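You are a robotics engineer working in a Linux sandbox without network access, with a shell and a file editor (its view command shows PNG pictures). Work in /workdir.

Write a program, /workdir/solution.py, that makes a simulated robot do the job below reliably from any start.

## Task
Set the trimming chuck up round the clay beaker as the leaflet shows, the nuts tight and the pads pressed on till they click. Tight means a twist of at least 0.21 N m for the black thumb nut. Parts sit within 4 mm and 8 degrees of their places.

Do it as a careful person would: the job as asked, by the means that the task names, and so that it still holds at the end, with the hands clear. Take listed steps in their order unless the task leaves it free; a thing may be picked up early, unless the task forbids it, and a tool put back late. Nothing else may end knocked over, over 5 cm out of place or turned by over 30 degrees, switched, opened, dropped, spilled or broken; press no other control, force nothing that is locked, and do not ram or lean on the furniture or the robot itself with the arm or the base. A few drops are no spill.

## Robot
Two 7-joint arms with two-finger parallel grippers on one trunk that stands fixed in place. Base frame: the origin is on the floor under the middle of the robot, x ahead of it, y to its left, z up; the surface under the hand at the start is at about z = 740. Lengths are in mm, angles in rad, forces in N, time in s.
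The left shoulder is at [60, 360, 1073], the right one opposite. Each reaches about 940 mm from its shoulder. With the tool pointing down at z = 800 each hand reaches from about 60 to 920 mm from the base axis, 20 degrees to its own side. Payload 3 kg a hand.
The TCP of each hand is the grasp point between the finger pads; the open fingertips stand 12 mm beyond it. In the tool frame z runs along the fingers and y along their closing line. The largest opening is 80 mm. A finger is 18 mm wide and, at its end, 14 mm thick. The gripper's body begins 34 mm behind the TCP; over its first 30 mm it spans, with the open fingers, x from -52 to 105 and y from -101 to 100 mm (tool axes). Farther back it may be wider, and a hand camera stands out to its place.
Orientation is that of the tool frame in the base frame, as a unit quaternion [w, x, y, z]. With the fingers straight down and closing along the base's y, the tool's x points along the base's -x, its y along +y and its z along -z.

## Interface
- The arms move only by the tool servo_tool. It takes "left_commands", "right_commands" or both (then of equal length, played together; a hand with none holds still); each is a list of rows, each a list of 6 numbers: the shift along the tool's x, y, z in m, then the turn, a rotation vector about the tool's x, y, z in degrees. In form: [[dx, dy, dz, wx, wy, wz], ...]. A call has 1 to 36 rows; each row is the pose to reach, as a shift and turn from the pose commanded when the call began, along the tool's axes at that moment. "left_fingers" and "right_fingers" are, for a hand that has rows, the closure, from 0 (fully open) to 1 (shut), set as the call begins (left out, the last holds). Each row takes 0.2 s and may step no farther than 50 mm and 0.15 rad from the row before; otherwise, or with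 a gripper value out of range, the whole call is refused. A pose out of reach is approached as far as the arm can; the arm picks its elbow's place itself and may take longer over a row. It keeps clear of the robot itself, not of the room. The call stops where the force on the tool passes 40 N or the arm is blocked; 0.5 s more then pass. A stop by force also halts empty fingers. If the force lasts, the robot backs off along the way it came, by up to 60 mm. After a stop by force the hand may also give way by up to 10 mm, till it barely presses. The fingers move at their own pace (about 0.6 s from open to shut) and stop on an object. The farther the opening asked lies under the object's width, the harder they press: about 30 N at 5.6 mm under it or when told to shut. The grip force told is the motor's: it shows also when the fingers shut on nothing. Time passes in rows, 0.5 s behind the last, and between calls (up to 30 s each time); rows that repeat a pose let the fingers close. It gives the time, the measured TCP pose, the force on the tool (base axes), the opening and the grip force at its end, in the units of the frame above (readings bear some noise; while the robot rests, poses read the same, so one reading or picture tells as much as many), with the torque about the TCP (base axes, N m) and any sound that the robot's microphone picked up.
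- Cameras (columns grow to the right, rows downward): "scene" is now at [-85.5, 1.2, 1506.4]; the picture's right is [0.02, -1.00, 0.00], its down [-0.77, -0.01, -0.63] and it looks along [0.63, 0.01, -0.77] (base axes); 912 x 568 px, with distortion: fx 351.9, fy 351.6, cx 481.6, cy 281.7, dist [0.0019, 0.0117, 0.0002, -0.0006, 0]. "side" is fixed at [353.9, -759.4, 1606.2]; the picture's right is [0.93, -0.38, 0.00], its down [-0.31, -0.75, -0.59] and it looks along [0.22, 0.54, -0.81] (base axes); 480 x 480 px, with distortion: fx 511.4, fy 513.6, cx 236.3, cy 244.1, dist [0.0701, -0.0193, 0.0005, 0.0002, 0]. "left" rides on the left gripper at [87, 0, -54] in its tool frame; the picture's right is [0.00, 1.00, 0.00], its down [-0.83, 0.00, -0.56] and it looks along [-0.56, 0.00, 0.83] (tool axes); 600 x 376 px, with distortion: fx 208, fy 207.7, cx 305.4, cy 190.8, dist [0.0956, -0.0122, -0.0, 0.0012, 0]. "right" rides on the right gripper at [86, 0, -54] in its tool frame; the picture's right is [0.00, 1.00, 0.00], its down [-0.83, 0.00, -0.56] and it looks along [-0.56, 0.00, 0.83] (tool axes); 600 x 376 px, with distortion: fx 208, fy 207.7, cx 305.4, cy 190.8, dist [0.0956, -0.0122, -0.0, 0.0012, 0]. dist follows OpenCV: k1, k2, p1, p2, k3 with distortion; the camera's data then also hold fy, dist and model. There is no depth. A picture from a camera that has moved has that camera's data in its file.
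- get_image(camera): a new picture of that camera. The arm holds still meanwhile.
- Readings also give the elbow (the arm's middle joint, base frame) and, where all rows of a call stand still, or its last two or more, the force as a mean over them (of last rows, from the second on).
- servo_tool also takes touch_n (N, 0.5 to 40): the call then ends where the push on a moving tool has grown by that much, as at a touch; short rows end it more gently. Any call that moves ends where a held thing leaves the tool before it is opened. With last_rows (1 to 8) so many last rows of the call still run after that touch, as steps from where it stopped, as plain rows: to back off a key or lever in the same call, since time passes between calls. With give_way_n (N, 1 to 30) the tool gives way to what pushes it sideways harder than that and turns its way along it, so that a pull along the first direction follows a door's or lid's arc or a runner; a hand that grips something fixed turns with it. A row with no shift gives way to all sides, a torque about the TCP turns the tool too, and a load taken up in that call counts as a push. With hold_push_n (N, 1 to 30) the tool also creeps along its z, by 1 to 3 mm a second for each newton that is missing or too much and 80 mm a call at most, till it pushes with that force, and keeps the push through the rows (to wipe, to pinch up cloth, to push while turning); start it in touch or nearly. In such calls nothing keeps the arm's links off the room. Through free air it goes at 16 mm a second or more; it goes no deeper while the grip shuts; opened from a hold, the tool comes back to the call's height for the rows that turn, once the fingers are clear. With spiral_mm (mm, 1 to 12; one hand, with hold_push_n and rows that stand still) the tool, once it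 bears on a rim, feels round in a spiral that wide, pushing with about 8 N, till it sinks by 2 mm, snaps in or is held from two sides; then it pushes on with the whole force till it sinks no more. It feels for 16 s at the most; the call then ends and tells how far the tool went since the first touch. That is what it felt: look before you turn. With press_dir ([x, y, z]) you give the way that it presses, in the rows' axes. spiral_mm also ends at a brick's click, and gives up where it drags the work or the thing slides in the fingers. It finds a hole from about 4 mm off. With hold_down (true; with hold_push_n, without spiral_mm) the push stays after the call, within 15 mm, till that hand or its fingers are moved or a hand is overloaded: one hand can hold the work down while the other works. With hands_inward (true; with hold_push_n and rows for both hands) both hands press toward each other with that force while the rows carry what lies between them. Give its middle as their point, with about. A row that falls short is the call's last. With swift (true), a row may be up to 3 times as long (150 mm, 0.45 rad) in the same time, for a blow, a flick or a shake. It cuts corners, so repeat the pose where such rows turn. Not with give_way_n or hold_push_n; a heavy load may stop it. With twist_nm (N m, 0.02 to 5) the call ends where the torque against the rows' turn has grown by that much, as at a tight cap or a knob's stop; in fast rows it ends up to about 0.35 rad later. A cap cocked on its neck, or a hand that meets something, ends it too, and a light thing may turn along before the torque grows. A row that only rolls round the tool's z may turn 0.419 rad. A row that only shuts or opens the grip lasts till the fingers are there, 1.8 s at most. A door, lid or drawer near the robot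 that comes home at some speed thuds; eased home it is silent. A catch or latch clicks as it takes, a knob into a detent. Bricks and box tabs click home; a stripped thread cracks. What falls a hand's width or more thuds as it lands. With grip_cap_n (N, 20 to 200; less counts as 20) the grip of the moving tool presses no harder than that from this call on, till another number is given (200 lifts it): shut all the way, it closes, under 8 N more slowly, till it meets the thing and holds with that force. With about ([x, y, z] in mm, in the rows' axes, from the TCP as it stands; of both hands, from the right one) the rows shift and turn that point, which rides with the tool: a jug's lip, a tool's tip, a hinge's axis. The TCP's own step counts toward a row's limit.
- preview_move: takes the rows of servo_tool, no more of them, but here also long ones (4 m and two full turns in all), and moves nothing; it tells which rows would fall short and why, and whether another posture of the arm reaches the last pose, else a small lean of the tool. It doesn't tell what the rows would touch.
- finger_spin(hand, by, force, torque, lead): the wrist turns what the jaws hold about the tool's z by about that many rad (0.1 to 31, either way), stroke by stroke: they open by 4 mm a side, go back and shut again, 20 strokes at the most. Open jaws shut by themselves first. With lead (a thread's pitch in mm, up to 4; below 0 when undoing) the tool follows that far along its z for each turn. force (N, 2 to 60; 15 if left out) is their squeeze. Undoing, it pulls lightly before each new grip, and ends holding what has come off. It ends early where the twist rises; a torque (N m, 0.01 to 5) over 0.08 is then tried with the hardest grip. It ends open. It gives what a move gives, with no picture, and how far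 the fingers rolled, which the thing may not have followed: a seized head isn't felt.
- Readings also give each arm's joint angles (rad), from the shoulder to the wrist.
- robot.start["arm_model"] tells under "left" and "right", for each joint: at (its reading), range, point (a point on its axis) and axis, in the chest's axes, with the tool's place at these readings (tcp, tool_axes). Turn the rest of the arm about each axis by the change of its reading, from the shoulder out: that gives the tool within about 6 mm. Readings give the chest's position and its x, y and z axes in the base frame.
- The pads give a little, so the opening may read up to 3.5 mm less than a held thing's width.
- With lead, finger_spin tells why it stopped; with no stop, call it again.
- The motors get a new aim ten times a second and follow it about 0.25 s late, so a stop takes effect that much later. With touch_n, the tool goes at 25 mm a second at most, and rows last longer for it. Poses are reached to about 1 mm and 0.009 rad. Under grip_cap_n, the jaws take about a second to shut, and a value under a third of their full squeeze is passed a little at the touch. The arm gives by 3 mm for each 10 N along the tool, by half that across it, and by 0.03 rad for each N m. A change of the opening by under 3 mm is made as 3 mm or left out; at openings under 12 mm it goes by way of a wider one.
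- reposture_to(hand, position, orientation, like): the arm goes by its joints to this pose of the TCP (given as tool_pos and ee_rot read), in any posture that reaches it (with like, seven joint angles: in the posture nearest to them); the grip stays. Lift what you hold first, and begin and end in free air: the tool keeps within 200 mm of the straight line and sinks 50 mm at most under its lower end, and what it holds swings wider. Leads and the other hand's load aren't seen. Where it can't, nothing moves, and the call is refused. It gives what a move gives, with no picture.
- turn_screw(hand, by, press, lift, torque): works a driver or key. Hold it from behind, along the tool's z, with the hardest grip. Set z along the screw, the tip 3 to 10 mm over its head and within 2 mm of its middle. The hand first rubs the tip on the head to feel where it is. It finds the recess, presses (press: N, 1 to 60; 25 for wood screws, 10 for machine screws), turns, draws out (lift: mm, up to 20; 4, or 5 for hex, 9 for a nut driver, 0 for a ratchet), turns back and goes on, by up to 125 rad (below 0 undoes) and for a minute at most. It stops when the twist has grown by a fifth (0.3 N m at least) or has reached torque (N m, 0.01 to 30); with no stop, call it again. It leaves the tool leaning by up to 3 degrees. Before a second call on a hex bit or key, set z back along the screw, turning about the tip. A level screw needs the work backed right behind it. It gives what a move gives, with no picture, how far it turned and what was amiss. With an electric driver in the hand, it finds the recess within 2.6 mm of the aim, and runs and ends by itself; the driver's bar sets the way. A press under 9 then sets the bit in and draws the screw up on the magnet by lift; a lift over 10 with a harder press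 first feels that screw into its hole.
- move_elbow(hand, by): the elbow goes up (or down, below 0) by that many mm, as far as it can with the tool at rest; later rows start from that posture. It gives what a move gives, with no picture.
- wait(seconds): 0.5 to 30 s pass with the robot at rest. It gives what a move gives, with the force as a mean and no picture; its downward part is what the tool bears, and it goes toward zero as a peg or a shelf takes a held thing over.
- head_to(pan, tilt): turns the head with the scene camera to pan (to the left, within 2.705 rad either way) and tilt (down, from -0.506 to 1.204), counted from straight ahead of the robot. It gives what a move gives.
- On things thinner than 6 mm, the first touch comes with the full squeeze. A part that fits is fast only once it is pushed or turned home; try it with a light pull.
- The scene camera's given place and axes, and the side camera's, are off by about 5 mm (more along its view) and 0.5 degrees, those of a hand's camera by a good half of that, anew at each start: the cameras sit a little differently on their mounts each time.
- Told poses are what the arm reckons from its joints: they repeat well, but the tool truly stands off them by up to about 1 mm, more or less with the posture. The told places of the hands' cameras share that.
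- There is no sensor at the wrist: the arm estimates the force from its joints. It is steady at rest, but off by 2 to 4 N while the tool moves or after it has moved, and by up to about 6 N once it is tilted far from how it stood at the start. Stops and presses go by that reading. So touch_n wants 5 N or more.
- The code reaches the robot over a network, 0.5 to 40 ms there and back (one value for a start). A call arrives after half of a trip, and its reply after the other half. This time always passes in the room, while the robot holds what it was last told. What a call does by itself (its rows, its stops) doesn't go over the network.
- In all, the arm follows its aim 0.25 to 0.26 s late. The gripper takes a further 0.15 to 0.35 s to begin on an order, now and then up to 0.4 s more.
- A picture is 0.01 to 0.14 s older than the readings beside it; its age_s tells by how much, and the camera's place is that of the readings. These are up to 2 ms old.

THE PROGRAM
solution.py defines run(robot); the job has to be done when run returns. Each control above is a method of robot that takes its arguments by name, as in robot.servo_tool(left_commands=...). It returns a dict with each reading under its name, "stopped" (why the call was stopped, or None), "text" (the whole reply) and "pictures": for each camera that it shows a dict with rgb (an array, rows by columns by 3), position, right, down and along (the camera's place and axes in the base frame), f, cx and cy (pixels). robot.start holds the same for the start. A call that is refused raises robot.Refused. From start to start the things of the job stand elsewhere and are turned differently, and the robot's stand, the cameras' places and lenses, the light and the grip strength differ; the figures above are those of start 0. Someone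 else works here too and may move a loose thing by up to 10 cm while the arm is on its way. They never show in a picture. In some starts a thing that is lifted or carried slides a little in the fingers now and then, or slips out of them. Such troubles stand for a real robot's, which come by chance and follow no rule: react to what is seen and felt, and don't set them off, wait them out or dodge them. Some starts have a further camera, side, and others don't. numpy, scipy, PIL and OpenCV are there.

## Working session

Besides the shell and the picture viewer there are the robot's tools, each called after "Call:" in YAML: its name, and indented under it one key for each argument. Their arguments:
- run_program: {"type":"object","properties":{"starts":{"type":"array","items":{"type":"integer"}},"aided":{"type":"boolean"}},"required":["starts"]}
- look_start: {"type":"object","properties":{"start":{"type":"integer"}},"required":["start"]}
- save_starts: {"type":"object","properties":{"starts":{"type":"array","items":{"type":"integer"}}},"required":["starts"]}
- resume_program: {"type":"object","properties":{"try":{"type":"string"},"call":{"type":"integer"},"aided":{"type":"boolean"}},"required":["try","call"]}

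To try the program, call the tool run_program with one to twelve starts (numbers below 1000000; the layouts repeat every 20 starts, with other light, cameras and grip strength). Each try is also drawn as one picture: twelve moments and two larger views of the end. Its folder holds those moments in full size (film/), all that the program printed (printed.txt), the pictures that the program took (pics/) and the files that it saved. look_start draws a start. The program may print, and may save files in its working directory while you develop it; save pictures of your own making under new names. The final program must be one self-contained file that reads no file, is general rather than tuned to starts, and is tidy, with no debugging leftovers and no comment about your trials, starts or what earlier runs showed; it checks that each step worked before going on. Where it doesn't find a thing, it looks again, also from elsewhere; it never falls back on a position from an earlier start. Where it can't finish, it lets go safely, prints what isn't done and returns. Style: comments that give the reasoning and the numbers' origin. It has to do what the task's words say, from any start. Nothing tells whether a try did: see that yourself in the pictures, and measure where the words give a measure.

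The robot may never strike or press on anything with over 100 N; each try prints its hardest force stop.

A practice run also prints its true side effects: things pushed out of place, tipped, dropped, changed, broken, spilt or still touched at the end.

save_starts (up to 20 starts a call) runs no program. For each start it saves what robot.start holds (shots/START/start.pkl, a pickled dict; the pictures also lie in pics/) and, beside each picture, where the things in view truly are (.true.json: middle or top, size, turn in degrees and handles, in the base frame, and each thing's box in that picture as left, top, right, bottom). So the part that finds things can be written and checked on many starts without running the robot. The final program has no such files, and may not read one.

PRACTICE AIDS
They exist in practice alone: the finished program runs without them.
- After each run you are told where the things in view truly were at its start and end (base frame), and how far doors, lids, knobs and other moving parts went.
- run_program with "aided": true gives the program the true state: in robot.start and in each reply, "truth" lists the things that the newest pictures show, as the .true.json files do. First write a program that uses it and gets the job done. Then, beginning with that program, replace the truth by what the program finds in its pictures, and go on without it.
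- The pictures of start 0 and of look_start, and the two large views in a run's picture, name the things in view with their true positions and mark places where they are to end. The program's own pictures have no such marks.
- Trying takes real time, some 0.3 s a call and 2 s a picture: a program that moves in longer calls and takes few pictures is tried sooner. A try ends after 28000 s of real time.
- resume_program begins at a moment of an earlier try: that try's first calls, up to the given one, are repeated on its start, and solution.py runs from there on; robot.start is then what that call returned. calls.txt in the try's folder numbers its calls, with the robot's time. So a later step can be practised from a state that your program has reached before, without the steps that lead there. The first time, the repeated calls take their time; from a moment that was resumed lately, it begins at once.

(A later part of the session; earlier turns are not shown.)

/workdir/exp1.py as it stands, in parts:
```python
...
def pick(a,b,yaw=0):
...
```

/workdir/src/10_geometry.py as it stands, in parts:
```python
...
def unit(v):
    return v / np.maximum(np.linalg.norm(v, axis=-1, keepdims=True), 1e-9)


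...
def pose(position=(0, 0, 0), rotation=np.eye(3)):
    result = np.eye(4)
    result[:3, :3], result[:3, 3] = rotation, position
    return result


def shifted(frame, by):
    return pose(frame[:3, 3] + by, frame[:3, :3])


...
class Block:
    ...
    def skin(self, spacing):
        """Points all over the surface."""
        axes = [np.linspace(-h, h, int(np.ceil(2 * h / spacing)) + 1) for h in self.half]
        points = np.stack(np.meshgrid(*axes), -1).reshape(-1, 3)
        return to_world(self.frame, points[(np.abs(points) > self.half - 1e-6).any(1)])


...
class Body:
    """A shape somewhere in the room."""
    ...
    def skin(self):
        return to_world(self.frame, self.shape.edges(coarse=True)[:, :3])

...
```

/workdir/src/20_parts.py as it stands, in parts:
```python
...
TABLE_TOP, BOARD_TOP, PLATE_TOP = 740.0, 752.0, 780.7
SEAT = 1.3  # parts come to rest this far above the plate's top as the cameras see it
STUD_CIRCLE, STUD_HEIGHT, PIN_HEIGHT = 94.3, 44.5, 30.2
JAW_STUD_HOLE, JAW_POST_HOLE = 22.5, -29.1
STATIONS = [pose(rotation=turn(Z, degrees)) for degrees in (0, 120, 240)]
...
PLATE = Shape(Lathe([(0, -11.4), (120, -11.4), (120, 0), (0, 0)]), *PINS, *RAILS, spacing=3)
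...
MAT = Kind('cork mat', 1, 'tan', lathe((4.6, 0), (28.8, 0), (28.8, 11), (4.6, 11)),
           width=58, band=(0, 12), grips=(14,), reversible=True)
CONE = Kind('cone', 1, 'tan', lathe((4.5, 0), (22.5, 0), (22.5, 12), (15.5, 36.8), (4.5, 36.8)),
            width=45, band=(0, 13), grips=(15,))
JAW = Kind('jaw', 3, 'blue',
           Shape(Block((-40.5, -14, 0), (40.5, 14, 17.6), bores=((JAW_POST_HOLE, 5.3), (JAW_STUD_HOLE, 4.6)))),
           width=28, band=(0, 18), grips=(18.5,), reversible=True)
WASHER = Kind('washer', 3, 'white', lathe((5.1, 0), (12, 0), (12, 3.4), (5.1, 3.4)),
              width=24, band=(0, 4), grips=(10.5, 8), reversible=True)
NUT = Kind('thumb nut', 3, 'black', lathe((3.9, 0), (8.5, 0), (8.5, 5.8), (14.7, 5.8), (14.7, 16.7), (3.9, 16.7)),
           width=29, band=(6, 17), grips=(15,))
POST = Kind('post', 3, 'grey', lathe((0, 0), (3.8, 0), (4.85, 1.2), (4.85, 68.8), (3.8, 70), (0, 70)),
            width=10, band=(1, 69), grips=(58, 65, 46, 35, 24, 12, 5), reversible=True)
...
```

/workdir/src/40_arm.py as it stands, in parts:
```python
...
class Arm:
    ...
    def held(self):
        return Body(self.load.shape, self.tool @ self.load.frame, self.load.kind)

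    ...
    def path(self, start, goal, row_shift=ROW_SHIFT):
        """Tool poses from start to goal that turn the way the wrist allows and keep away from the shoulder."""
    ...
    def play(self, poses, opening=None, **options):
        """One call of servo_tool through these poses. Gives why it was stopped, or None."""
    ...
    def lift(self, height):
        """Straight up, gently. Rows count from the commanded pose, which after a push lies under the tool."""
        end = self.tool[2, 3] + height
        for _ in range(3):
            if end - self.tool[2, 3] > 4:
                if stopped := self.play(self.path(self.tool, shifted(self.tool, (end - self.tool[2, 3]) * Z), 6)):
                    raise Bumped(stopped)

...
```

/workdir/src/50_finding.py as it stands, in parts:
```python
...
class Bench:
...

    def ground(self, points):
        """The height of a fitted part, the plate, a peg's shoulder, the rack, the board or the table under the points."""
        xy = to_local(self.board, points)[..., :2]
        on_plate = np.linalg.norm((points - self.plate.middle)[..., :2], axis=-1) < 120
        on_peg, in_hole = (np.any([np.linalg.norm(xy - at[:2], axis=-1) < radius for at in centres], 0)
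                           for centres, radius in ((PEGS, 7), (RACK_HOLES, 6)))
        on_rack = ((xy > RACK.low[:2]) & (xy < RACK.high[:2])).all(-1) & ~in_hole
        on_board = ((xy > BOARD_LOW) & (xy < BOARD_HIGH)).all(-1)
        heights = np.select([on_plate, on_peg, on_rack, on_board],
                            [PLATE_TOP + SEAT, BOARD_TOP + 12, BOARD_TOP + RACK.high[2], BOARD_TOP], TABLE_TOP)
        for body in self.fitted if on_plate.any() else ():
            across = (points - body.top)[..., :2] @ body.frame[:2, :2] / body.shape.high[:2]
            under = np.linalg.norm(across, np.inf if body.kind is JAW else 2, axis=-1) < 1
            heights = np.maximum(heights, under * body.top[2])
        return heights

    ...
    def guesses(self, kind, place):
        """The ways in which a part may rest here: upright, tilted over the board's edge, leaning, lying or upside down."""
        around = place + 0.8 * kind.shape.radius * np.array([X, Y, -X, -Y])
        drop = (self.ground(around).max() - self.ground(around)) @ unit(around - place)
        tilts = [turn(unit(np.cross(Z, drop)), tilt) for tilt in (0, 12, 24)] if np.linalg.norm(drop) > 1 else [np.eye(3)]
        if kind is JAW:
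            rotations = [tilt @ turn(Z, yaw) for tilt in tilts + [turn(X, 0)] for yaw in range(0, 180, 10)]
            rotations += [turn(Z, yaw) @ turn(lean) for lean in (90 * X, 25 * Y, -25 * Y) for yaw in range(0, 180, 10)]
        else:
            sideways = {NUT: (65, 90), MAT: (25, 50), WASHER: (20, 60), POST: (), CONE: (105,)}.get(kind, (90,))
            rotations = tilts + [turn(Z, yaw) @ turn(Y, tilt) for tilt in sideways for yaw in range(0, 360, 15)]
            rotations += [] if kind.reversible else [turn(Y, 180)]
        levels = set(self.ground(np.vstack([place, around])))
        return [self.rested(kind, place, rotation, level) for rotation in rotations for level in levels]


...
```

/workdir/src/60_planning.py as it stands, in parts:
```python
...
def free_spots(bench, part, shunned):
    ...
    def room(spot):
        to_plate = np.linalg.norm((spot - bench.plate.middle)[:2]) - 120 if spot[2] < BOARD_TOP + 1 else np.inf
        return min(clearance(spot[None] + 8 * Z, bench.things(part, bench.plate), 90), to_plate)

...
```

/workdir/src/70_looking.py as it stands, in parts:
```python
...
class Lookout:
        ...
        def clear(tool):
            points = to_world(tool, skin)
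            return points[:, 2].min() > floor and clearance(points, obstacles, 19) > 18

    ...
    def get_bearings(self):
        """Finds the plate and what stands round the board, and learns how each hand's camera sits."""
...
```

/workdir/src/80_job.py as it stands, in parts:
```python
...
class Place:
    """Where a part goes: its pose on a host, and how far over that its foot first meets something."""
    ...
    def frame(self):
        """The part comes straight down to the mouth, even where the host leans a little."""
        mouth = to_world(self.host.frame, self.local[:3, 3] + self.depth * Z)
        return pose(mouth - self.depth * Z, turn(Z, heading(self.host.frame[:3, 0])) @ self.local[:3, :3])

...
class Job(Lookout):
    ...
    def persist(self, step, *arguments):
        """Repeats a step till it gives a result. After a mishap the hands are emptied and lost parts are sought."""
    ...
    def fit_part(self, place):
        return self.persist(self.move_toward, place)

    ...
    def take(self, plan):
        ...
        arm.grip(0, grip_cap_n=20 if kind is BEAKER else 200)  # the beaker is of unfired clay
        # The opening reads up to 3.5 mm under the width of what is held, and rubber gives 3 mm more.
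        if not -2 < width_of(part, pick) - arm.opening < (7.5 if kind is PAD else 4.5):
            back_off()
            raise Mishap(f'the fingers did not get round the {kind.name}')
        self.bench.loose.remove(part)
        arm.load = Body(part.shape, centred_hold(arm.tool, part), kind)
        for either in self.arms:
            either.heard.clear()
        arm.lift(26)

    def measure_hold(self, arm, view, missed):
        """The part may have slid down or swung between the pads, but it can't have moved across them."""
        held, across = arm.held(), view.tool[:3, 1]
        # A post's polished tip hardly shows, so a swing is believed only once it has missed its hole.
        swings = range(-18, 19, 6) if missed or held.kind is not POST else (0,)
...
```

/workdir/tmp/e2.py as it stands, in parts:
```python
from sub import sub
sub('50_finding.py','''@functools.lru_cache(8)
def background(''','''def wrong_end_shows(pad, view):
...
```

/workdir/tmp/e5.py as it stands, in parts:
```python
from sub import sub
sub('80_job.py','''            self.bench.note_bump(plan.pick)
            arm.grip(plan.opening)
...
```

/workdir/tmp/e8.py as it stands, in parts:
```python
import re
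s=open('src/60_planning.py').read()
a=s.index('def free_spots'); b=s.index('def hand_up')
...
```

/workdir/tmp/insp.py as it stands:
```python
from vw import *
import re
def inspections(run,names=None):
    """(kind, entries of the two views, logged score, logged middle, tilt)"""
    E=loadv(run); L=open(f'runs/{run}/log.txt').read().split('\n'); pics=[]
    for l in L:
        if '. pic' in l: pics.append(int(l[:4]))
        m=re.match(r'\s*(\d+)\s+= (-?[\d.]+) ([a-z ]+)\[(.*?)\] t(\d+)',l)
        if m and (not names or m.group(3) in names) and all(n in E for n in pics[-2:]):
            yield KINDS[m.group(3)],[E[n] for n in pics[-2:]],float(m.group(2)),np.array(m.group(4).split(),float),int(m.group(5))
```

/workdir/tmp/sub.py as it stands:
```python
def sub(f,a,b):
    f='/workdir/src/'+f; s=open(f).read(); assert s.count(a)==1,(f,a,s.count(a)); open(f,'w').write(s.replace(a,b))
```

View /workdir/tmp/p227.png

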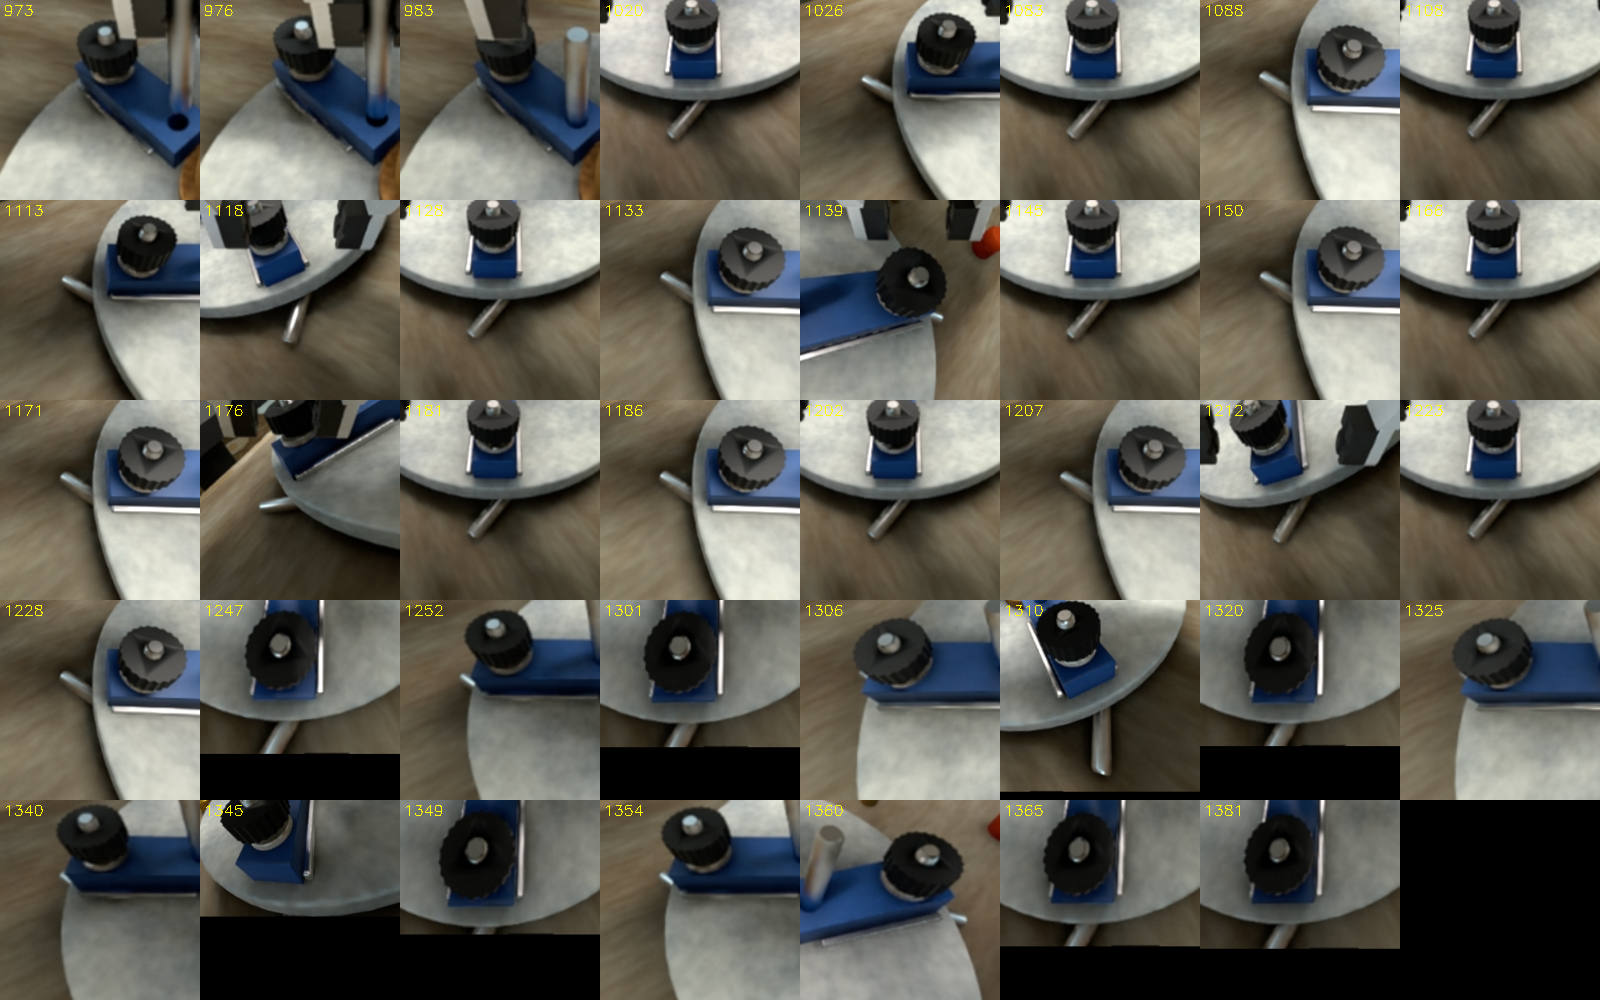

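```bash
cd /workdir && sed -n 85,195p src/40_arm.py | cut -c1-160; sed -n 984,1003p runs/036_start227/calls.txt | tr '\n' ';'; cat build.py
```

```text
        return middle + (heading(-lean.T @ frame[:3, 0]) - middle + 180) % 360 - 180, turn_vector(lean)

    def posture(self, frame):
        """Joint angles for this tool pose with the elbow straight up, or None if it is out of easy reach."""
        azimuth = heading(frame[:3, 3] - self.shoulder)
        first, last = -self.sign * np.radians([azimuth, azimuth - self.bearing(frame)[0]])  # the arms are mirror images
        joints = np.array([first, 0.5, 0, 1.8, 0, 0.9, last])
        cost = np.diag([100, 100, 4000, 100, 300, 100, 100])  # the joints that swing the elbow aside come last
        for _ in range(40):
            tool, points, axes = self.chain(joints)
            error = np.r_[frame[:3, 3] - tool[:3, 3], 200 * np.radians(turn_vector(frame[:3, :3] @ tool[:3, :3].T))]
            if np.linalg.norm(error) < 0.5:
                # The arm feels forces poorly near a straight elbow (0.47 rad), and a straight wrist (0) may flip over.
                clear = np.minimum(joints - self.model['range'][:, 0], self.model['range'][:, 1] - joints)
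                return joints if clear.min() > 0.15 and joints[3] > 0.85 and joints[5] > 0.18 else None
            slopes = np.hstack([np.cross(axes, tool[:3, 3] - points), 200 * axes])
            step = np.linalg.solve(slopes @ slopes.T + cost, slopes @ error)
            joints += step / max(1, np.abs(step).max() / 0.5)
        return None

    def drawn_in(self, frame):
        """The tool pose, drawn toward the shoulder as far as it takes to be in easy reach."""
        inward = unit((self.shoulder - frame[:3, 3]) * (1, 1, 0))
        poses = (shifted(frame, way * inward) for way in range(0, 150, 10))
        return next((tool for tool in poses if self.posture(tool) is not None), frame)

    def path(self, start, goal, row_shift=ROW_SHIFT):
        """Tool poses from start to goal that turn the way the wrist allows and keep away from the shoulder."""
        (yaw, lean), (end_yaw, end_lean) = self.bearing(start), self.bearing(goal)
        way = goal[:3, 3] - start[:3, 3]
        count = int(max(np.linalg.norm(way) / row_shift,
                        (abs(end_yaw - yaw) + np.linalg.norm(end_lean - lean)) / self.ROW_TURN)) + 1
        nearest = min(400, *(np.linalg.norm((frame[:3, 3] - self.shoulder)[:2]) for frame in (start, goal)))
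        poses = []
        for t in np.arange(1, count + 1) / count:
            out = start[:3, 3] + t * way - self.shoulder
            out[:2] *= max(1, nearest / np.linalg.norm(out[:2]))
            poses.append(pose(self.shoulder + out, turn(lean + t * (end_lean - lean)) @ attitude(yaw + t * (end_yaw - yaw))))
        longest = np.linalg.norm(np.diff([frame[:3, 3] for frame in [start, *poses]], axis=0), axis=1).max()
        return poses if longest < 1.1 * self.ROW_SHIFT else self.path(start, goal, 0.8 * row_shift)

    def play(self, poses, opening=None, **options):
        """One call of servo_tool through these poses. Gives why it was stopped, or None."""
        rows = [inverse(self.tool) @ frame for frame in poses]
        options[self.side + '_commands'] = [[*map(float, row[:3, 3] / 1000), *map(float, turn_vector(row[:3, :3]))]
                                            for row in rows]
        if opening is not None:
            options[self.side + '_fingers'] = float(np.clip(1 - opening / FULL_OPENING, 0, 1))
        reply = self.robot.servo_tool(**options)
        self.note(reply)
        self.heard += [line for line in reply['text'].splitlines() if line.startswith('heard')]
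        stopped = reply['stopped']
        if stopped and 'left the tool' in stopped:
            self.note(self.robot.wait(seconds=1.5))  # if a part has really gone, the fingers shut meanwhile
            stopped = None
        if self.load and self.opening < self.load.kind.width / 2:
            name, self.load = self.load.kind.name, None
            raise Slipped(f'the {name} slipped out of the fingers')
        return stopped

    def move(self, goal, opening=None, row_shift=ROW_SHIFT, **options):
        for _ in range(6):
            poses = self.path(self.tool, goal, row_shift)
            # A call's whole turn stays well under half a turn, where turn vectors flip.
            count = 36 if np.linalg.norm(turn_vector(goal[:3, :3] @ self.tool[:3, :3].T)) < 20 else 18
            if stopped := self.play(poses[:count], opening, **options):
                raise Bumped(stopped)
            miss = strain_of(self.tool, goal, np.zeros(3))
            if np.linalg.norm(miss[:3]) < 5 and np.linalg.norm(miss[3:]) < 3:
                return
        raise Stuck('the arm did not get there')

    def trim(self, goal):
        """Long moves end up to a millimetre off. A short one from there is good to 0.3 mm."""
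        self.play(self.path(self.tool, goal) + [goal])

    def grip(self, opening, **options):
        if self.play([self.tool], opening, **options):  # a stop by force halts the fingers too
            self.play([self.tool], opening, **options)

    def press(self, start, force, seconds, **options):
        """Feels its way down from a pose close by, at 16 mm a second through free air, till it pushes with that force."""
        self.play([start] * min(36, int(5 * seconds)), hold_push_n=force,
                  press_dir=[*map(float, -self.tool[2, :3])], **options)

    def lift(self, height):
        """Straight up, gently. Rows count from the commanded pose, which after a push lies under the tool."""
        end = self.tool[2, 3] + height
        for _ in range(3):
            if end - self.tool[2, 3] > 4:
                if stopped := self.play(self.path(self.tool, shifted(self.tool, (end - self.tool[2, 3]) * Z), 6)):
                    raise Bumped(stopped)

    def raise_elbow(self):
        """The elbow wanders in long moves, while the plans count on it being up."""
        joints = self.posture(self.tool)
        if joints is not None and self.chain(joints)[1][3, 2] - self.elbow[2] > 15:
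            self.note(self.robot.move_elbow(hand=self.side, by=200))

    def unwind(self, goal):
        """Goes by the joints to the usual posture over the goal. The tool may sink 50 mm on that way, so it starts high."""
        here, raised = self.tool @ inverse(self.chain(self.joints)[0]), []
        for lift in np.arange(0, 0.6, 0.03):  # by the shoulder alone, which a wrist at its limits can't hinder
            raised.append(here @ self.chain(self.joints - lift * np.eye(7)[1])[0])
            if raised[-1][2, 3] > HIGH:
                break
        self.play(raised)
        goal = self.drawn_in(pose((*goal[:2, 3], max(goal[2, 3], HIGH)), attitude(self.bearing(goal)[0])))
        x, y, z, w = Rotation.from_matrix(goal[:3, :3]).as_quat()
        like = {} if (joints := self.posture(goal)) is None else {'like': joints.tolist()}
        self.note(self.robot.reposture_to(hand=self.side, position=goal[:3, 3].tolist(), orientation=[w, x, y, z], **like))
984 1817.3 s servo_tool;985 1818.2 s servo_tool;986 1818.2 s get_image;987 1825.4 s servo_tool;988 1826.5 s servo_tool;989 1827.4 s servo_tool;990 1827.4 s get_image;991 1830.0 s servo_tool;992 1830.9 s servo_tool;993 1830.9 s get_image;994 1833.8 s servo_tool;995 1834.7 s servo_tool;996 1834.7 s get_image;997 1838.2 s servo_tool;998 1839.0 s servo_tool;999 1839.0 s get_image;1000 1842.7 s servo_tool;1001 1843.6 s servo_tool;1002 1843.6 s get_image;1003 1846.1 s servo_tool;import glob,sys
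src=''.join(open(f).read() for f in sorted(glob.glob('/workdir/src/*.py')))
for f in sys.argv[1:]: src+='\n\n'+open(f).read()
open('/workdir/solution.py','w').write(src); compile(src,'solution.py','exec'); print(len(src.splitlines()),'lines')
```

```bash
cd /workdir && cat > tmp/e3.py <<'E'
from sub import sub
sub('50_finding.py','''            sideways = {NUT: (65, 90), MAT: (25, 50), WASHER: (20, 60), POST: (), CONE: (105,)}.get(kind, (90,))
''','''            sideways = {NUT: (65, 90), MAT: (25, 50), WASHER: (20, 60), CONE: (105,)}.get(kind, (90,))
            if kind is POST and abs(self.inward(place)) > 40:  # it is found by its gleam, unless the plate's rim hides that
                sideways = ()
''')
sub('50_finding.py','''    def ground(self, points):
''','''    def inward(self, points):
        """How far the points lie within the plate's rim, seen from above."""
        return PLATE.high[0] - np.linalg.norm((points - self.plate.middle)[..., :2], axis=-1)

    def ground(self, points):
''')
sub('50_finding.py','''        on_plate = np.linalg.norm((points - self.plate.middle)[..., :2], axis=-1) < 120
''','''        on_plate = self.inward(points) > 0
''')
sub('60_planning.py','''np.linalg.norm((spot - bench.plate.middle)[:2]) - 120 if spot''','''-bench.inward(spot) if spot''')
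sub('80_job.py','''            either.heard.clear()
        arm.lift(26)
''','''            either.heard.clear()
        # The plate stands 17 mm off the board, so a thin part may have rolled in under its rim.
        if part.skin[:, 2].max() < BOARD_TOP + 17 and (depth := self.bench.inward(arm.held().skin).max()) > 0:
            outward = unit((pick[:3, 3] - self.bench.plate.middle) * (1, 1, 0))
            arm.play(arm.path(arm.tool, shifted(arm.tool, (depth + 4) * outward + 3 * Z), 5), touch_n=15)
        arm.lift(26)
''')
E
./py tmp/e3.py && cat > tmp/res227.py <<'E'
def _setup(self):
    self.get_bearings(); B=self.bench; B.loose=[]; plate=B.plate
    def add(kind,host,local):
        b=Body(kind.shape,Place(kind,host,local,0).frame,kind); B.fitted.append(b); return b
    add(MAT,plate,pose(SEAT*Z)); add(CONE,plate,pose((SEAT+12)*Z))
    for st in STATIONS:
        j=add(JAW,plate,st@pose((STUD_CIRCLE-JAW_STUD_HOLE,0,SEAT))); add(WASHER,plate,st@pose((STUD_CIRCLE,0,SEAT+18))); add(NUT,plate,st@pose((STUD_CIRCLE,0,SEAT+22)))
        h=Place(POST,j,pose(JAW_POST_HOLE*X),18)
        if h.frame[1,3]<-55: add(POST,j,h.local)
        else: hole=h
    self.persist(self.take_stock)
    self.fit_part(hole)
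Job.set_up_chuck=_setup
E
cat > tmp/q.py <<'E'
from dev import *
print(PLATE.high,PLATE.low,PLATE.middle)
E
./py tmp/q.py; ./py build.py dbg.py tmp/res227.py
```

```text
[120.  120.   44.5] [-120.  -120.   -11.4] [ 0.    0.   16.55]
2315 lines
```

Call:
resume_program:
  try: "036_start227"
  call: 1003

```text
start 227: the program crashed; ended at 1846 s after 0 calls; force stops 0; side effects: none; picture: runs/037_start227/film.png
truly, at the start (base frame, mm): chuck plate middle [715.0, -75.0, 789.0], turned -90.0 degrees; chuck jaw middle [837.0, 130.0, 761.0], turned 120.0 degrees; nylon washer middle [730.0, -245.0, 766.0], turned -90.0 degrees; steel chuck post middle [805.0, -265.0, 787.0], turned -90.0 degrees; chuck jaw middle [687.0, 340.0, 749.0], turned -174.0 degrees; nylon washer middle [730.0, -295.0, 766.0], turned -90.0 degrees; steel chuck post middle [805.0, -320.0, 787.0], turned -90.0 degrees; chuck jaw middle [554.0, 280.0, 761.0], turned -9.0 degrees; nylon washer middle [730.0, -345.0, 766.0], turned -90.0 degrees; steel chuck post middle [805.0, -375.0, 787.0], turned -90.0 degrees; cork mat middle [585.0, 105.0, 758.0], turned -90.0 degrees; wooden centring cone middle [658.0, 151.0, 771.0], turned 111.0 degrees; upturned clay beaker middle [809.0, 363.0, 769.0], turned 3.0 degrees; brass trimming spinner middle [570.0, 10.0, 762.0], turned -90.0 degrees; black thumb nut middle [619.0, -236.0, 760.0], turned 90.0 degrees; rubber pad middle [640.0, -284.0, 765.0], turned -114.0 degrees
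truly, at the end (base frame, mm): chuck plate middle [714.0, -75.0, 789.0], turned -91.0 degrees; chuck jaw middle [680.0, -13.0, 791.0], turned 119.0 degrees; nylon washer middle [668.0, 7.0, 802.0], turned -91.0 degrees; steel chuck post middle [757.0, -75.0, 817.0], turned -91.0 degrees; chuck jaw middle [678.0, -137.0, 791.0], turned -120.0 degrees; nylon washer middle [809.0, -76.0, 802.0], turned -61.0 degrees; steel chuck post middle [693.0, -112.0, 817.0], turned -76.0 degrees; chuck jaw middle [786.0, -75.0, 791.0], turned -1.0 degrees; nylon washer middle [667.0, -156.0, 802.0], turned -61.0 degrees; steel chuck post middle [661.0, -175.0, 757.0], turned 115.0 degrees; cork mat middle [715.0, -75.0, 788.0], turned -77.0 degrees; wooden centring cone middle [715.0, -75.0, 813.0], turned 110.0 degrees; upturned clay beaker middle [809.0, 363.0, 769.0], turned 3.0 degrees; brass trimming spinner middle [570.0, 10.0, 762.0], turned -90.0 degrees; black thumb nut middle [666.0, -156.0, 812.0], turned 59.0 degrees; rubber pad middle [640.0, -284.0, 765.0], turned -114.0 degrees
Traceback (most recent call last):
  File "solution.py", line 2293, in run
    f(_Robot(robot)); print('calls',_N,'cpu',round(_time.process_time()-t))
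    ~^^^^^^^^^^^^^^^
  File "solution.py", line 2196, in run
    job = Job(robot)
  File "solution.py", line 2289, in _init
    def _init(self,robot,f=Lookout.__init__): f(self,robot); _ST['job']=self; _ST['pk']=open('views.pkl','wb')
                                              ~^^^^^^^^^^^^
  File "solution.py", line 1617, in __init__
    self.robot, self.arms, self.bench = robot, [Arm(robot, side) for side in ('left', 'right')], None
                                                ~~~^^^^^^^^^^^^^
  File "solution.py", line 713, in __init__
    self.told_mount = self.mount = inverse(self.tool) @ told_camera(robot.start['pictures'][side])
                                                                    ~~~~~~~~~~~~~~~~~~~~~~~^^^^^^
KeyError: 'left'
```

```bash
cd /workdir && cat >> tmp/res227.py <<'E'
def run(robot,f=run):
    robot.start['pictures']={h:robot.get_image(camera=h)['pictures'][h] for h in ('left','right')}
    print('arm_model' in robot.start)
    f(robot)
E
sed -n 28,50p src/40_arm.py; ./py build.py dbg.py tmp/res227.py
```

```text
def attitude(yaw, pitch=0.0):
    """Fingers down. At yaw 0 the camera is on the robot's side; pitch raises it, about the closing line."""
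    return turn(Z, yaw) @ DOWN @ turn(Y, pitch)


class Arm:
    ROW_SHIFT, ROW_TURN = 40.0, 8.0  # a little under what servo_tool takes in a row

    def __init__(self, robot, side):
        self.robot, self.side, self.sign = robot, side, 1 if side == 'left' else -1
        model = {key: np.array(value, float) for key, value in robot.start['arm_model'][side].items()}
        self.model, self.model_tool = model, pose(model['tcp'], Rotation.from_matrix(model['tool_axes'].T).as_matrix())
        self.chest = pose(robot.start['chest position'], np.transpose(robot.start['chest axes']))
        self.shoulder = to_world(self.chest, model['point'][0])
        self.note(robot.start)
        self.told_mount = self.mount = inverse(self.tool) @ told_camera(robot.start['pictures'][side])
        self.white, self.heard = np.ones(3), []
        self.load = None  # the part in the fingers, with its pose in the tool frame

    def note(self, reply):
        w, x, y, z = reply[self.side + '_ee_rot']
        self.tool = pose(reply[self.side + '_tool_pos'], Rotation.from_quat([x, y, z, w]).as_matrix())
2319 lines
```

Call:
resume_program:
  try: "036_start227"
  call: 1003
  aided: true

```text
start 227: the program ran to its end; ended at 2296 s after 216 calls; force stops 0; side effects: none; picture: runs/038_start227/film.png
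truly, at the start (base frame, mm): chuck plate middle [715.0, -75.0, 789.0], turned -90.0 degrees; chuck jaw middle [837.0, 130.0, 761.0], turned 120.0 degrees; nylon washer middle [730.0, -245.0, 766.0], turned -90.0 degrees; steel chuck post middle [805.0, -265.0, 787.0], turned -90.0 degrees; chuck jaw middle [687.0, 340.0, 749.0], turned -174.0 degrees; nylon washer middle [730.0, -295.0, 766.0], turned -90.0 degrees; steel chuck post middle [805.0, -320.0, 787.0], turned -90.0 degrees; chuck jaw middle [554.0, 280.0, 761.0], turned -9.0 degrees; nylon washer middle [730.0, -345.0, 766.0], turned -90.0 degrees; steel chuck post middle [805.0, -375.0, 787.0], turned -90.0 degrees; cork mat middle [585.0, 105.0, 758.0], turned -90.0 degrees; wooden centring cone middle [658.0, 151.0, 771.0], turned 111.0 degrees; upturned clay beaker middle [809.0, 363.0, 769.0], turned 3.0 degrees; brass trimming spinner middle [570.0, 10.0, 762.0], turned -90.0 degrees; black thumb nut middle [619.0, -236.0, 760.0], turned 90.0 degrees; rubber pad middle [640.0, -284.0, 765.0], turned -114.0 degrees
truly, at the end (base frame, mm): chuck plate middle [714.0, -75.0, 789.0], turned -91.0 degrees; chuck jaw middle [680.0, -13.0, 791.0], turned 119.0 degrees; nylon washer middle [668.0, 7.0, 802.0], turned -91.0 degrees; steel chuck post middle [757.0, -75.0, 817.0], turned -91.0 degrees; chuck jaw middle [678.0, -137.0, 791.0], turned -120.0 degrees; nylon washer middle [809.0, -76.0, 802.0], turned -61.0 degrees; steel chuck post middle [693.0, -112.0, 817.0], turned -76.0 degrees; chuck jaw middle [786.0, -75.0, 791.0], turned -1.0 degrees; nylon washer middle [667.0, -156.0, 802.0], turned -61.0 degrees; steel chuck post middle [694.0, -37.0, 817.0], turned 56.0 degrees; cork mat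 middle [715.0, -75.0, 788.0], turned -77.0 degrees; wooden centring cone middle [715.0, -75.0, 813.0], turned 110.0 degrees; upturned clay beaker middle [809.0, 363.0, 769.0], turned 3.0 degrees; brass trimming spinner middle [570.0, 10.0, 762.0], turned -90.0 degrees; black thumb nut middle [666.0, -156.0, 812.0], turned 59.0 degrees; rubber pad middle [640.0, -284.0, 765.0], turned -114.0 degrees
True
The chuck is set up.
calls [214, 51] cpu 314
```

```bash
cd /workdir && grep -n -i "post" runs/038_start227/log.txt | head -3 | cut -c1-150; W=170 sh lg 038_start227 125 216 all | cut -c1-170 | grep -v "pic " | head -110
```

```text
68:  58  > inspect post[ 671.2 -180.2  854.1] t22
76:  65   = 0.39 post[ 671.2 -180.2  854.1] t22
121: 102  > inspect post[782.5 319.9 773.7] t9
 125  chuck plate [ 1.   1.1  0.8 -0.   0.   0.2] a0.76
 126  . servo r 14 t2120 [ 663.6 -114.5  972. ] F [2.5 0.2 1.4] Tz-0.01 w80.0 y-0.17 {'right_fingers': 0.0} 
 127  . servo r 2 t2121 [ 663.4 -115.5  972.4] F [ 1.9 -0.2  1.3] Tz-0.02 w80.0 y-0.04  
 129  . servo r 7 t2123 [ 659.8 -374.7  972.9] F [1.1 1.1 1.6] Tz0.11 w80.0 y0.09 {'right_fingers': 0.0} 
 130  . servo r 2 t2124 [ 659.8 -375.   972.7] F [0.4 0.7 1.9] Tz0.14 w80.0 y0.02  
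 131  > inspect post[ 659.7 -173.3  756.8] t90
 132   . servo r 11 t2156 [ 660.4 -173.3  872.4] F [ 0.3 -0.6  1.2] Tz0.03 w80.0 y60.00 {'right_fingers': 0.0} 
 133   . servo r 4 t2159 [ 659.6 -172.8  832.7] F [-0.2 -0.8  2. ] Tz0.10 w80.0 y59.84 {'touch_n': 15} 
 134   . servo r 2 t2160 [ 659.6 -172.7  832.4] F [-0.2 -0.8  2. ] Tz0.08 w80.0 y59.84  
 136   . servo r 3 t2161 [ 659.9 -172.8  882.9] F [ 0.4 -0.6  0.9] Tz0.16 w80.0 y59.84  
 137   . servo r 12 t2164 [ 625.1 -153.7  882.4] F [0.4 0.5 1.4] Tz0.08 w80.0 y-209.55 {'right_fingers': 0.0} 
 138   . servo r 5 t2166 [ 624.6 -152.8  832.1] F [-0.3  0.9  3.1] Tz0.12 w80.0 y-210.27 {'touch_n': 15} 
 139   . servo r 2 t2167 [ 624.6 -152.9  832.2] F [-0.3  0.9  3. ] Tz0.11 w80.0 y-210.27  
 140   = 0.54 post[ 662.6 -174.4  757. ] t88
 140  = True
 140 > move_toward post@[694.  -37.7 781.4]
 140  > take right post at [ 662.6 -174.4  757. ] cost 1.5 lean 8 b 100 open 22.0 to [537.2 126.3 757.5]
 141   . servo r 1 t2178 [ 624.7 -153.   836.7] F [-0.5  0.1  1. ] Tz-0.02 w80.0 y-210.27  
 142   . servo r 9 t2180 [ 630.6 -189.1  837.6] F [0.8 0.7 0.4] Tz0.05 w21.4 y-154.73 {'right_fingers': 0.72} 
 143   . servo r 5 t2183 [ 630.9 -189.6  786.6] F [ 1.  -1.9  2.8] Tz0.22 w21.4 y-154.90 {'touch_n': 15} 
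 144   . servo r 2 t2184 [ 630.7 -189.7  786.5] F [ 1.  -1.9  2.8] Tz0.21 w21.4 y-154.90  
 145   last look 0.48 post[ 662.2 -174.   757. ] t92
 146   . servo r 2 t2185 [ 630.1 -189.6  779.5] F [ 0.5 -1.5  2.1] Tz0.15 w21.4 y-154.88  
 147   . servo r 3 t2186 [ 630.9 -189.   765.3] F [-0.6  0.4  2.4] Tz0.11 w21.6 y-155.09 {'touch_n': 9} 
 148   . servo r 2 t2187 [ 630.1 -188.2  765.5] F [1.  0.7 3.4] Tz0.13 w21.6 y-155.01  
 149   . servo r 1 t2188 [ 629.8 -188.2  765.5] F [-1.2 -0.2  4.3] Tz0.10 w8.6 y-155.11 {'grip_cap_n': 200, 'right_fingers': 1.0} 
 150   . servo r 9 t2190 [ 605.4 -220.8  767.9] F [1.4 0.6 0.3] Tz0.13 w8.6 y-155.01 {'touch_n': 15} 
 151   . servo r 5 t2192 [ 605.6 -221.2  793.9] F [-0.1 -0.4 -1.7] Tz-0.01 w8.6 y-155.01  
 151  > lay_down right post at [ 662.2 -174.   757. ] cost 1.5 lean 8 b 100 open 22.0 to [537.2 126.3 757.5]
 151   > put right post@[537.2 126.3 757.5]
 152    . servo r 4 t2193 [ 606.  -221.5  880. ] F [ 0.5 -1.5  0.2] Tz0.23 w8.6 y-155.11  
 153    . servo r 9 t2195 [536.4 126.5 880.4] F [ 1.1 -1.3 -0.2] Tz0.09 w8.6 y-179.77  
 154    . servo r 9 t2200 [536.4 126.1 781.5] F [ 0.7 -0.4  1.7] Tz0.10 w8.6 y-180.02 {'touch_n': 15} 
 155    . servo r 1 t2200 [536.3 126.1 781.6] F [ 0.7 -0.4  1.6] Tz0.09 w8.6 y-180.03  
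 156    chuck plate [0. 0. 0. 0. 0. 0.] a0.00
 157    . servo r 2 t2202 [536.1 126.3 791.4] F [ 0.4 -1.4 -0.3] Tz0.13 w8.6 y-180.03  
 158    . servo r 1 t2202 [536.2 126.2 791.2] F [ 0.4 -1.4 -0.2] Tz0.13 w8.6 y-180.03  
 159    hold [0. 0. 0. 0. 0. 0.] a0.10 truth [1.9 0.7 1.7] tilt 89.8/89
 160    . servo r 4 t2204 [536.6 125.7 769.3] F [ 0.8 -0.2  1.6] Tz0.12 w8.6 y-180.03 {'touch_n': 12} 
 161    . servo r 1 t2204 [536.6 125.8 769.5] F [ 0.7 -0.2  1.5] Tz0.12 w8.6 y-180.03  
 162    chuck plate [0. 0. 0. 0. 0. 0.] a0.00
 163    . servo r 2 t2206 [536.4 126.2 779.8] F [ 1.2 -0.7 -0.4] Tz0.18 w8.6 y-180.02  
 164    . servo r 1 t2206 [536.4 126.  779.6] F [ 1.1 -0.8 -0.7] Tz0.12 w8.6 y-180.02  
 165    hold [-1.4  0.3  7.4 -0.  -0.6 -0. ] a0.21 truth [ 1.2 -0.1 -5.8] tilt 90.8/88
 166    . servo r 1 t2207 [536.8 125.9 776.3] F [ 0.5 -1.8  0.7] Tz0.20 w8.6 y-180.02 {'touch_n': 12} 
 167    . servo r 1 t2208 [536.6 126.  776.4] F [ 0.5 -1.8  0.6] Tz0.20 w8.6 y-180.02  
 168    chuck plate [0. 0. 0. 0. 0. 0.] a0.00
 168    hold [ 0.   0.  -0.2 -0.  -0.1  0. ] a0.39 truth [ 1.6  0.1 -6.1] tilt 90.0/89
 169    . servo r 2 t2209 [536.6 127.  774.7] F [ 0.1 -2.   0.9] Tz0.28 w8.6 y-180.02  
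 170    . servo r 8 t2211 [536.4 126.7 765.1] F [-1.1 -0.9  4.1] Tz0.12 w8.6 y-180.01 {'hold_push_n': 7} 
 171    . servo r 1 t2212 [536.1 126.8 764.7] F [-1.  -0.8  2.5] Tz0.12 w18.7 y-180.01 {'right_fingers': 0.78} 
 172    . servo r 6 t2214 [536.  126.1 794.3] F [-1.3 -0.8  1. ] Tz0.04 w18.7 y-180.01  
 172    = True
 172   > inspect post[572.2 126.3 756.8] t90
 173    . servo r 4 t2215 [536.1 125.6 873.8] F [0.7 1.  0. ] Tz0.11 w18.7 y-180.01  
 174    . servo r 18 t2220 [ 446.1 -406.9 1004.9] F [-0.1  0.7  0.7] Tz-0.04 w18.7 y44.88  
 175    . servo r 6 t2221 [ 379.9 -580.  1050.5] F [ 1.7 -0.2  0.1] Tz0.00 w18.7 y0.11  
 176    . servo l 14 t2225 [570.1 124.6 873.1] F [-0.5  1.5  1.3] Tz-0.01 w79.8 y-60.41 {'left_fingers': 0.0} 
 177    . servo l 4 t2227 [572.2 126.8 833.1] F [-0.1 -0.3  1.3] Tz0.20 w79.8 y-59.75 {'touch_n': 15} 
 178    . servo l 2 t2228 [572.3 127.1 833.1] F [-0.2 -0.2  1.2] Tz0.20 w79.8 y-59.75  
 180    . servo l 12 t2231 [572.3 125.7 833.6] F [0.4 0.6 0.6] Tz0.11 w79.8 y-149.98 {'left_fingers': 0.0} 
 181    . servo l 2 t2232 [572.4 125.8 833.6] F [0.5 0.7 0.8] Tz0.10 w79.8 y-149.73  
 182    = 0.58 post[570.8 125.9 756.9] t90
 182 > move_toward post@[694.  -37.7 781.4]
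 182  > take right post at [570.8 125.9 756.9] cost 10.5 lean 55 b 35 open 22.0 to [694.  -37.7 781.4]
 183   . servo l 2 t2235 [572.4 126.  872.6] F [-0.3 -0.5 -0.7] Tz0.12 w79.8 y-149.73  
 184   . servo l 18 t2239 [ 395.6  559.6 1040. ] F [-0.2 -0.2  0.3] Tz0.08 w79.8 y-8.15  
 185   . servo l 2 t2240 [ 380.3  579.8 1050.2] F [ 0.8 -0.3  0.1] Tz0.12 w79.8 y-0.12  
 186   . servo r 18 t2246 [ 479.  -156.5 1021.6] F [-1.  -0.6 -0.1] Tz0.10 w21.6 y-248.70 {'right_fingers': 0.72} 
 187   . servo r 12 t2249 [ 542.9  125.7 1006.3] F [-0.5 -1.1  0.4] Tz-0.01 w21.6 y-179.39 {'right_fingers': 0.72} 
 188   . servo r 19 t2258 [545.6 127.2 785.9] F [-1.8  0.1  0.3] Tz-0.05 w21.6 y-179.28 {'touch_n': 15} 
 189   . servo r 2 t2259 [545.5 127.3 786.1] F [-1.8  0.1  0.2] Tz-0.06 w21.6 y-179.28  
 190   last look 0.44 post[570.6 125.8 756.9] t90
 191   . servo r 2 t2260 [543.8 125.7 778.1] F [ 0.4 -1.3  0.6] Tz0.28 w21.6 y-182.00  
 192   . servo r 3 t2261 [544.8 127.  766. ] F [0.1 0.2 3.1] Tz0.21 w21.6 y-182.00 {'touch_n': 9} 
 193   . servo r 2 t2262 [545.  126.4 766.1] F [-0.3  0.  -0.2] Tz0.14 w21.6 y-181.59  
 194   . servo r 1 t2263 [544.9 126.4 766.1] F [-0.5  0.2 -0.7] Tz0.15 w9.0 y-181.59 {'grip_cap_n': 200, 'right_fingers': 1.0} 
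 195   . servo r 5 t2265 [545.  126.2 792.4] F [-0.5 -1.5 -2.2] Tz0.18 w9.0 y-181.59  
 195  > put right post@[694.  -37.7 781.4] 
 196   . servo r 6 t2266 [545.3 125.2 922.3] F [-0.1 -1.3 -1.7] Tz0.12 w9.0 y-181.59  
 197   . servo r 18 t2271 [698.8 -45.  921.4] F [-0.6  0.6  1.4] Tz0.23 w9.0 y-240.02  
 198   . move_ r 0 t2272 [698.7 -44.6 922.8] F [-1.3  0.6  2.3] Tz0.09 w8.8 y-240.00 {'hand': 'right', 'by': 200} 
 199   . servo r 4 t2275 [698.3 -45.9 875.2] F [0.4 0.7 1.9] Tz0.17 w8.8 y-240.46 {'touch_n': 15} 
 200   . servo r 1 t2276 [698.2 -45.8 875.5] F [0.3 0.7 1.9] Tz0.14 w8.8 y-240.46  
 201   chuck plate [-0.4  0.5  0.4  0.  -0.   0.3] a0.82 jaw [-0.1  0.6  0.4  0.  -0.  -0.4] a0.74
 201   hold [-0.1 -0.3 -0.3  0.1  0.2 -0.1] a0.45 truth [ 0.2 -0.6 -0.1] tilt 0.1/1
 202   . servo r 2 t2277 [697.2 -46.1 864.4] F [-1.3  0.1  2.5] Tz0.07 w8.8 y-241.00 {'touch_n': 12} 
 203   . servo r 1 t2278 [697.3 -46.2 864.6] F [-1.3  0.1  2.4] Tz0.08 w8.8 y-241.00  
 204   chuck plate [ 0.2 -0.   0.   0.  -0.   0. ] a0.80 jaw [ 0.2  0.   0.   0.  -0.   0. ] a0.50
 204   hold [ 0.1  0.1 -0.  -0.   0.   0. ] a0.40 truth [ 0.4 -0.8 -0.3] tilt 0.1/1
 205   . servo r 2 t2279 [698.3 -44.8 862.9] F [-1.2  0.4  2.7] Tz-0.01 w8.8 y-240.43  
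 206   . servo r 17 t2283 [698.5 -46.1 846.8] F [-1.2  0.6  2.5] Tz-0.03 w8.8 y-240.97 {'hold_push_n': 7} 
 207   . servo r 9 t2285 [698.6 -45.4 842.2] F [-2.4  0.2  6.7] Tz0.02 w8.8 y-240.95 {'hold_push_n': 7} 
 208   . servo r 1 t2287 [698.5 -45.4 842.2] F [-1.1  1.1  2.4] Tz0.01 w17.8 y-240.97 {'right_fingers': 0.78} 
 209   . servo r 6 t2288 [698.4 -45.  870.4] F [-0.5 -0.9  0.3] Tz0.09 w17.8 y-240.97  
 209   = True
 209  > confirm right post@[694.  -37.2 781.8] True
 210   . servo r 2 t2290 [698.3 -45.  870.4] F [-0.6 -0.9  0.4] Tz0.09 w34.9 y-240.97 {'right_fingers': 0.56} 
 211   chuck plate [-0.1 -0.1  0.   0.  -0.   0.2] a0.68
 211   = post[694.3 -37.5 816.7] t0 0.47@782 0.31@785 0.30@789 0.30@792
 211  = post[694.3 -37.5 816.7] t0
 212 . servo r 1 t2291 [697.6 -44.8 889.6] F [-2.1  0.   2. ] Tz0.04 w34.9 y-240.95  
 213 . servo r 18 t2295 [ 413.4 -527.5 1033.9] F [0.5 0.3 0.4] Tz-0.03 w34.9 y11.93  
 214 . servo r 2 t2296 [ 381.1 -579.7 1051.2] F [ 0.5 -0.3  0.1] Tz0.11 w34.9 y0.34  
```

```bash
cd /workdir && W=170 sh lg 038_start227 1 132 | cut -c1-150
```

```text
   3 > calibrate left
  12  = -[714.8 -75.1 797.2] t0 0.41@781
  12 > calibrate right
  23  = -[714.8 -75.4 797.2] t0 0.43@781
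  23 > take_stock
  42  > inspect beaker[810.8 363.4 767.9] t89
  49   = 0.69 beaker[809.1 362.7 767. ] t90
  49  > inspect spinner[570.3  10.  761.9] t1
  58   = 0.81 spinner[570.4   9.5 761.7] t0
  58  > inspect post[ 671.2 -180.2  854.1] t22
  65   = 0.39 post[ 671.2 -180.2  854.1] t22
  65  > inspect pad[ 640.  -283.9  765.3] t0
  72   = 0.75 pad[ 640.1 -284.1  765. ] t0
  72  > inspect pad[ 620.1 -373.8  764.9] t0
  80   = 0.81 pad[ 620.3 -373.9  765. ] t0
  80  > inspect pad[ 751.8 -461.5  751.4] t90
  88   = 0.81 pad[ 752.3 -461.5  751.1] t91
 102  > inspect post[782.5 319.9 773.7] t9
 110   = 0.22 post[782.5 319.9 773.7] t9
 131  > inspect post[ 659.7 -173.3  756.8] t90
```

```bash
cd /workdir && cat tmp/fs.py; ls -t tmp/*.py | head -30 | tr '\n' ' '; grep -l likeliest_part tmp/*.py; time K=post ./py tmp/reinsp.py 035 038
```

```text
import glob,re,collections
G=collections.Counter(); R=collections.defaultdict(list)
for f in sorted(glob.glob('runs/0*/log.txt')):
    if int(f[5:8])<15: continue
    ctx=''
    for l in open(f):
        m=re.match(r'\s*\d+\s+> (take|put|tighten|press_pad|inspect|take_stock|confirm|calibrate)\b ?(?:left |right )?([a-z ]*)',l)
        if m: ctx=m.group(1)+' '+m.group(2).replace(' at ','').strip()
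        kind='grip' if 'grip_cap' in l else 'spiral' if 'spiral' in l else 'push' if 'hold_push' in l else 'touch' if 'touch_n' in l else 'move'
        if kind=='grip' and ctx.startswith('take'): G[ctx]+=1
        m=re.search(r'limit at (\d+) N',l)
        if m and '. servo' in l: R[ctx,kind].append(f"{m.group(1)}({f[6:8]}/{f.split('start')[1].split('/')[0]})")
for k,v in sorted(R.items()): print(k,*v)
print(G)
tmp/res227.py tmp/q.py tmp/e3.py tmp/p227.py tmp/reinsp.py tmp/pd3.py tmp/pd2.py tmp/e2.py tmp/pd.py tmp/e1.py tmp/padlog.py tmp/padstop.py tmp/fs.py tmp/e22.py tmp/leaf6.py tmp/leaf5.py tmp/e21.py tmp/leaf4.py tmp/sc.py tmp/leaf3.py tmp/leaf2.py tmp/leaf.py tmp/unused.py tmp/ends.py tmp/e20.py tmp/postsc.py tmp/lost32.py tmp/v1.py tmp/c1.py tmp/m4.py tmp/e4.py
tmp/ed2.py
start205 1168 post 0.41>0.26 [495.9  12.6 817. ] [ -7.4 -29.6 -18.8] t1>73 
start207 1019 post 0.47>0.32 [748.4 -86.2 826. ] [ -5.3   0.9 -23.1] t27>75 
start207 1057 post 0.44>0.28 [ 805.  -318.8  787. ] [-14.5  -0.4  22. ] t0>0 (array([ 0., -1.,  0.]), 0)
start207 1068 post 0.52>0.22 [ 805.1 -319.3  787. ] [ 0.  0. -0.] t0>0 (array([-0., -1.,  0.]), 0)
start207 1167 post 0.41>0.30 [ 691.2 -110.8  816.3] [ -0.7 -31.1  -5.2] t0>136 
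start210 1033 post 0.41>0.41 [706.6  25.4 817. ] [ -2.5 -23.  -20.5] t0>66 
start213 1018 post 0.49>0.55 [ 640.8 -229.2  756.8] [2.4 0.6 0. ] t90>90 (array([2., 0., 0.]), 90)
start215 1019 post 0.46>0.24 [595.5 -51.4 821.3] [-28.3  27.4 -26.3] t30>114 
start218 2363 post 0.68>0.34 [552.8 123.9 828. ] [ -8.2 -12.1   7.4] t23>15 (array([0., 0., 0.]), 23)
100 inspections 1.6s each, mean change -0.017
real	2m43.136s
user	2m37.531s
sys	0m1.864s
```

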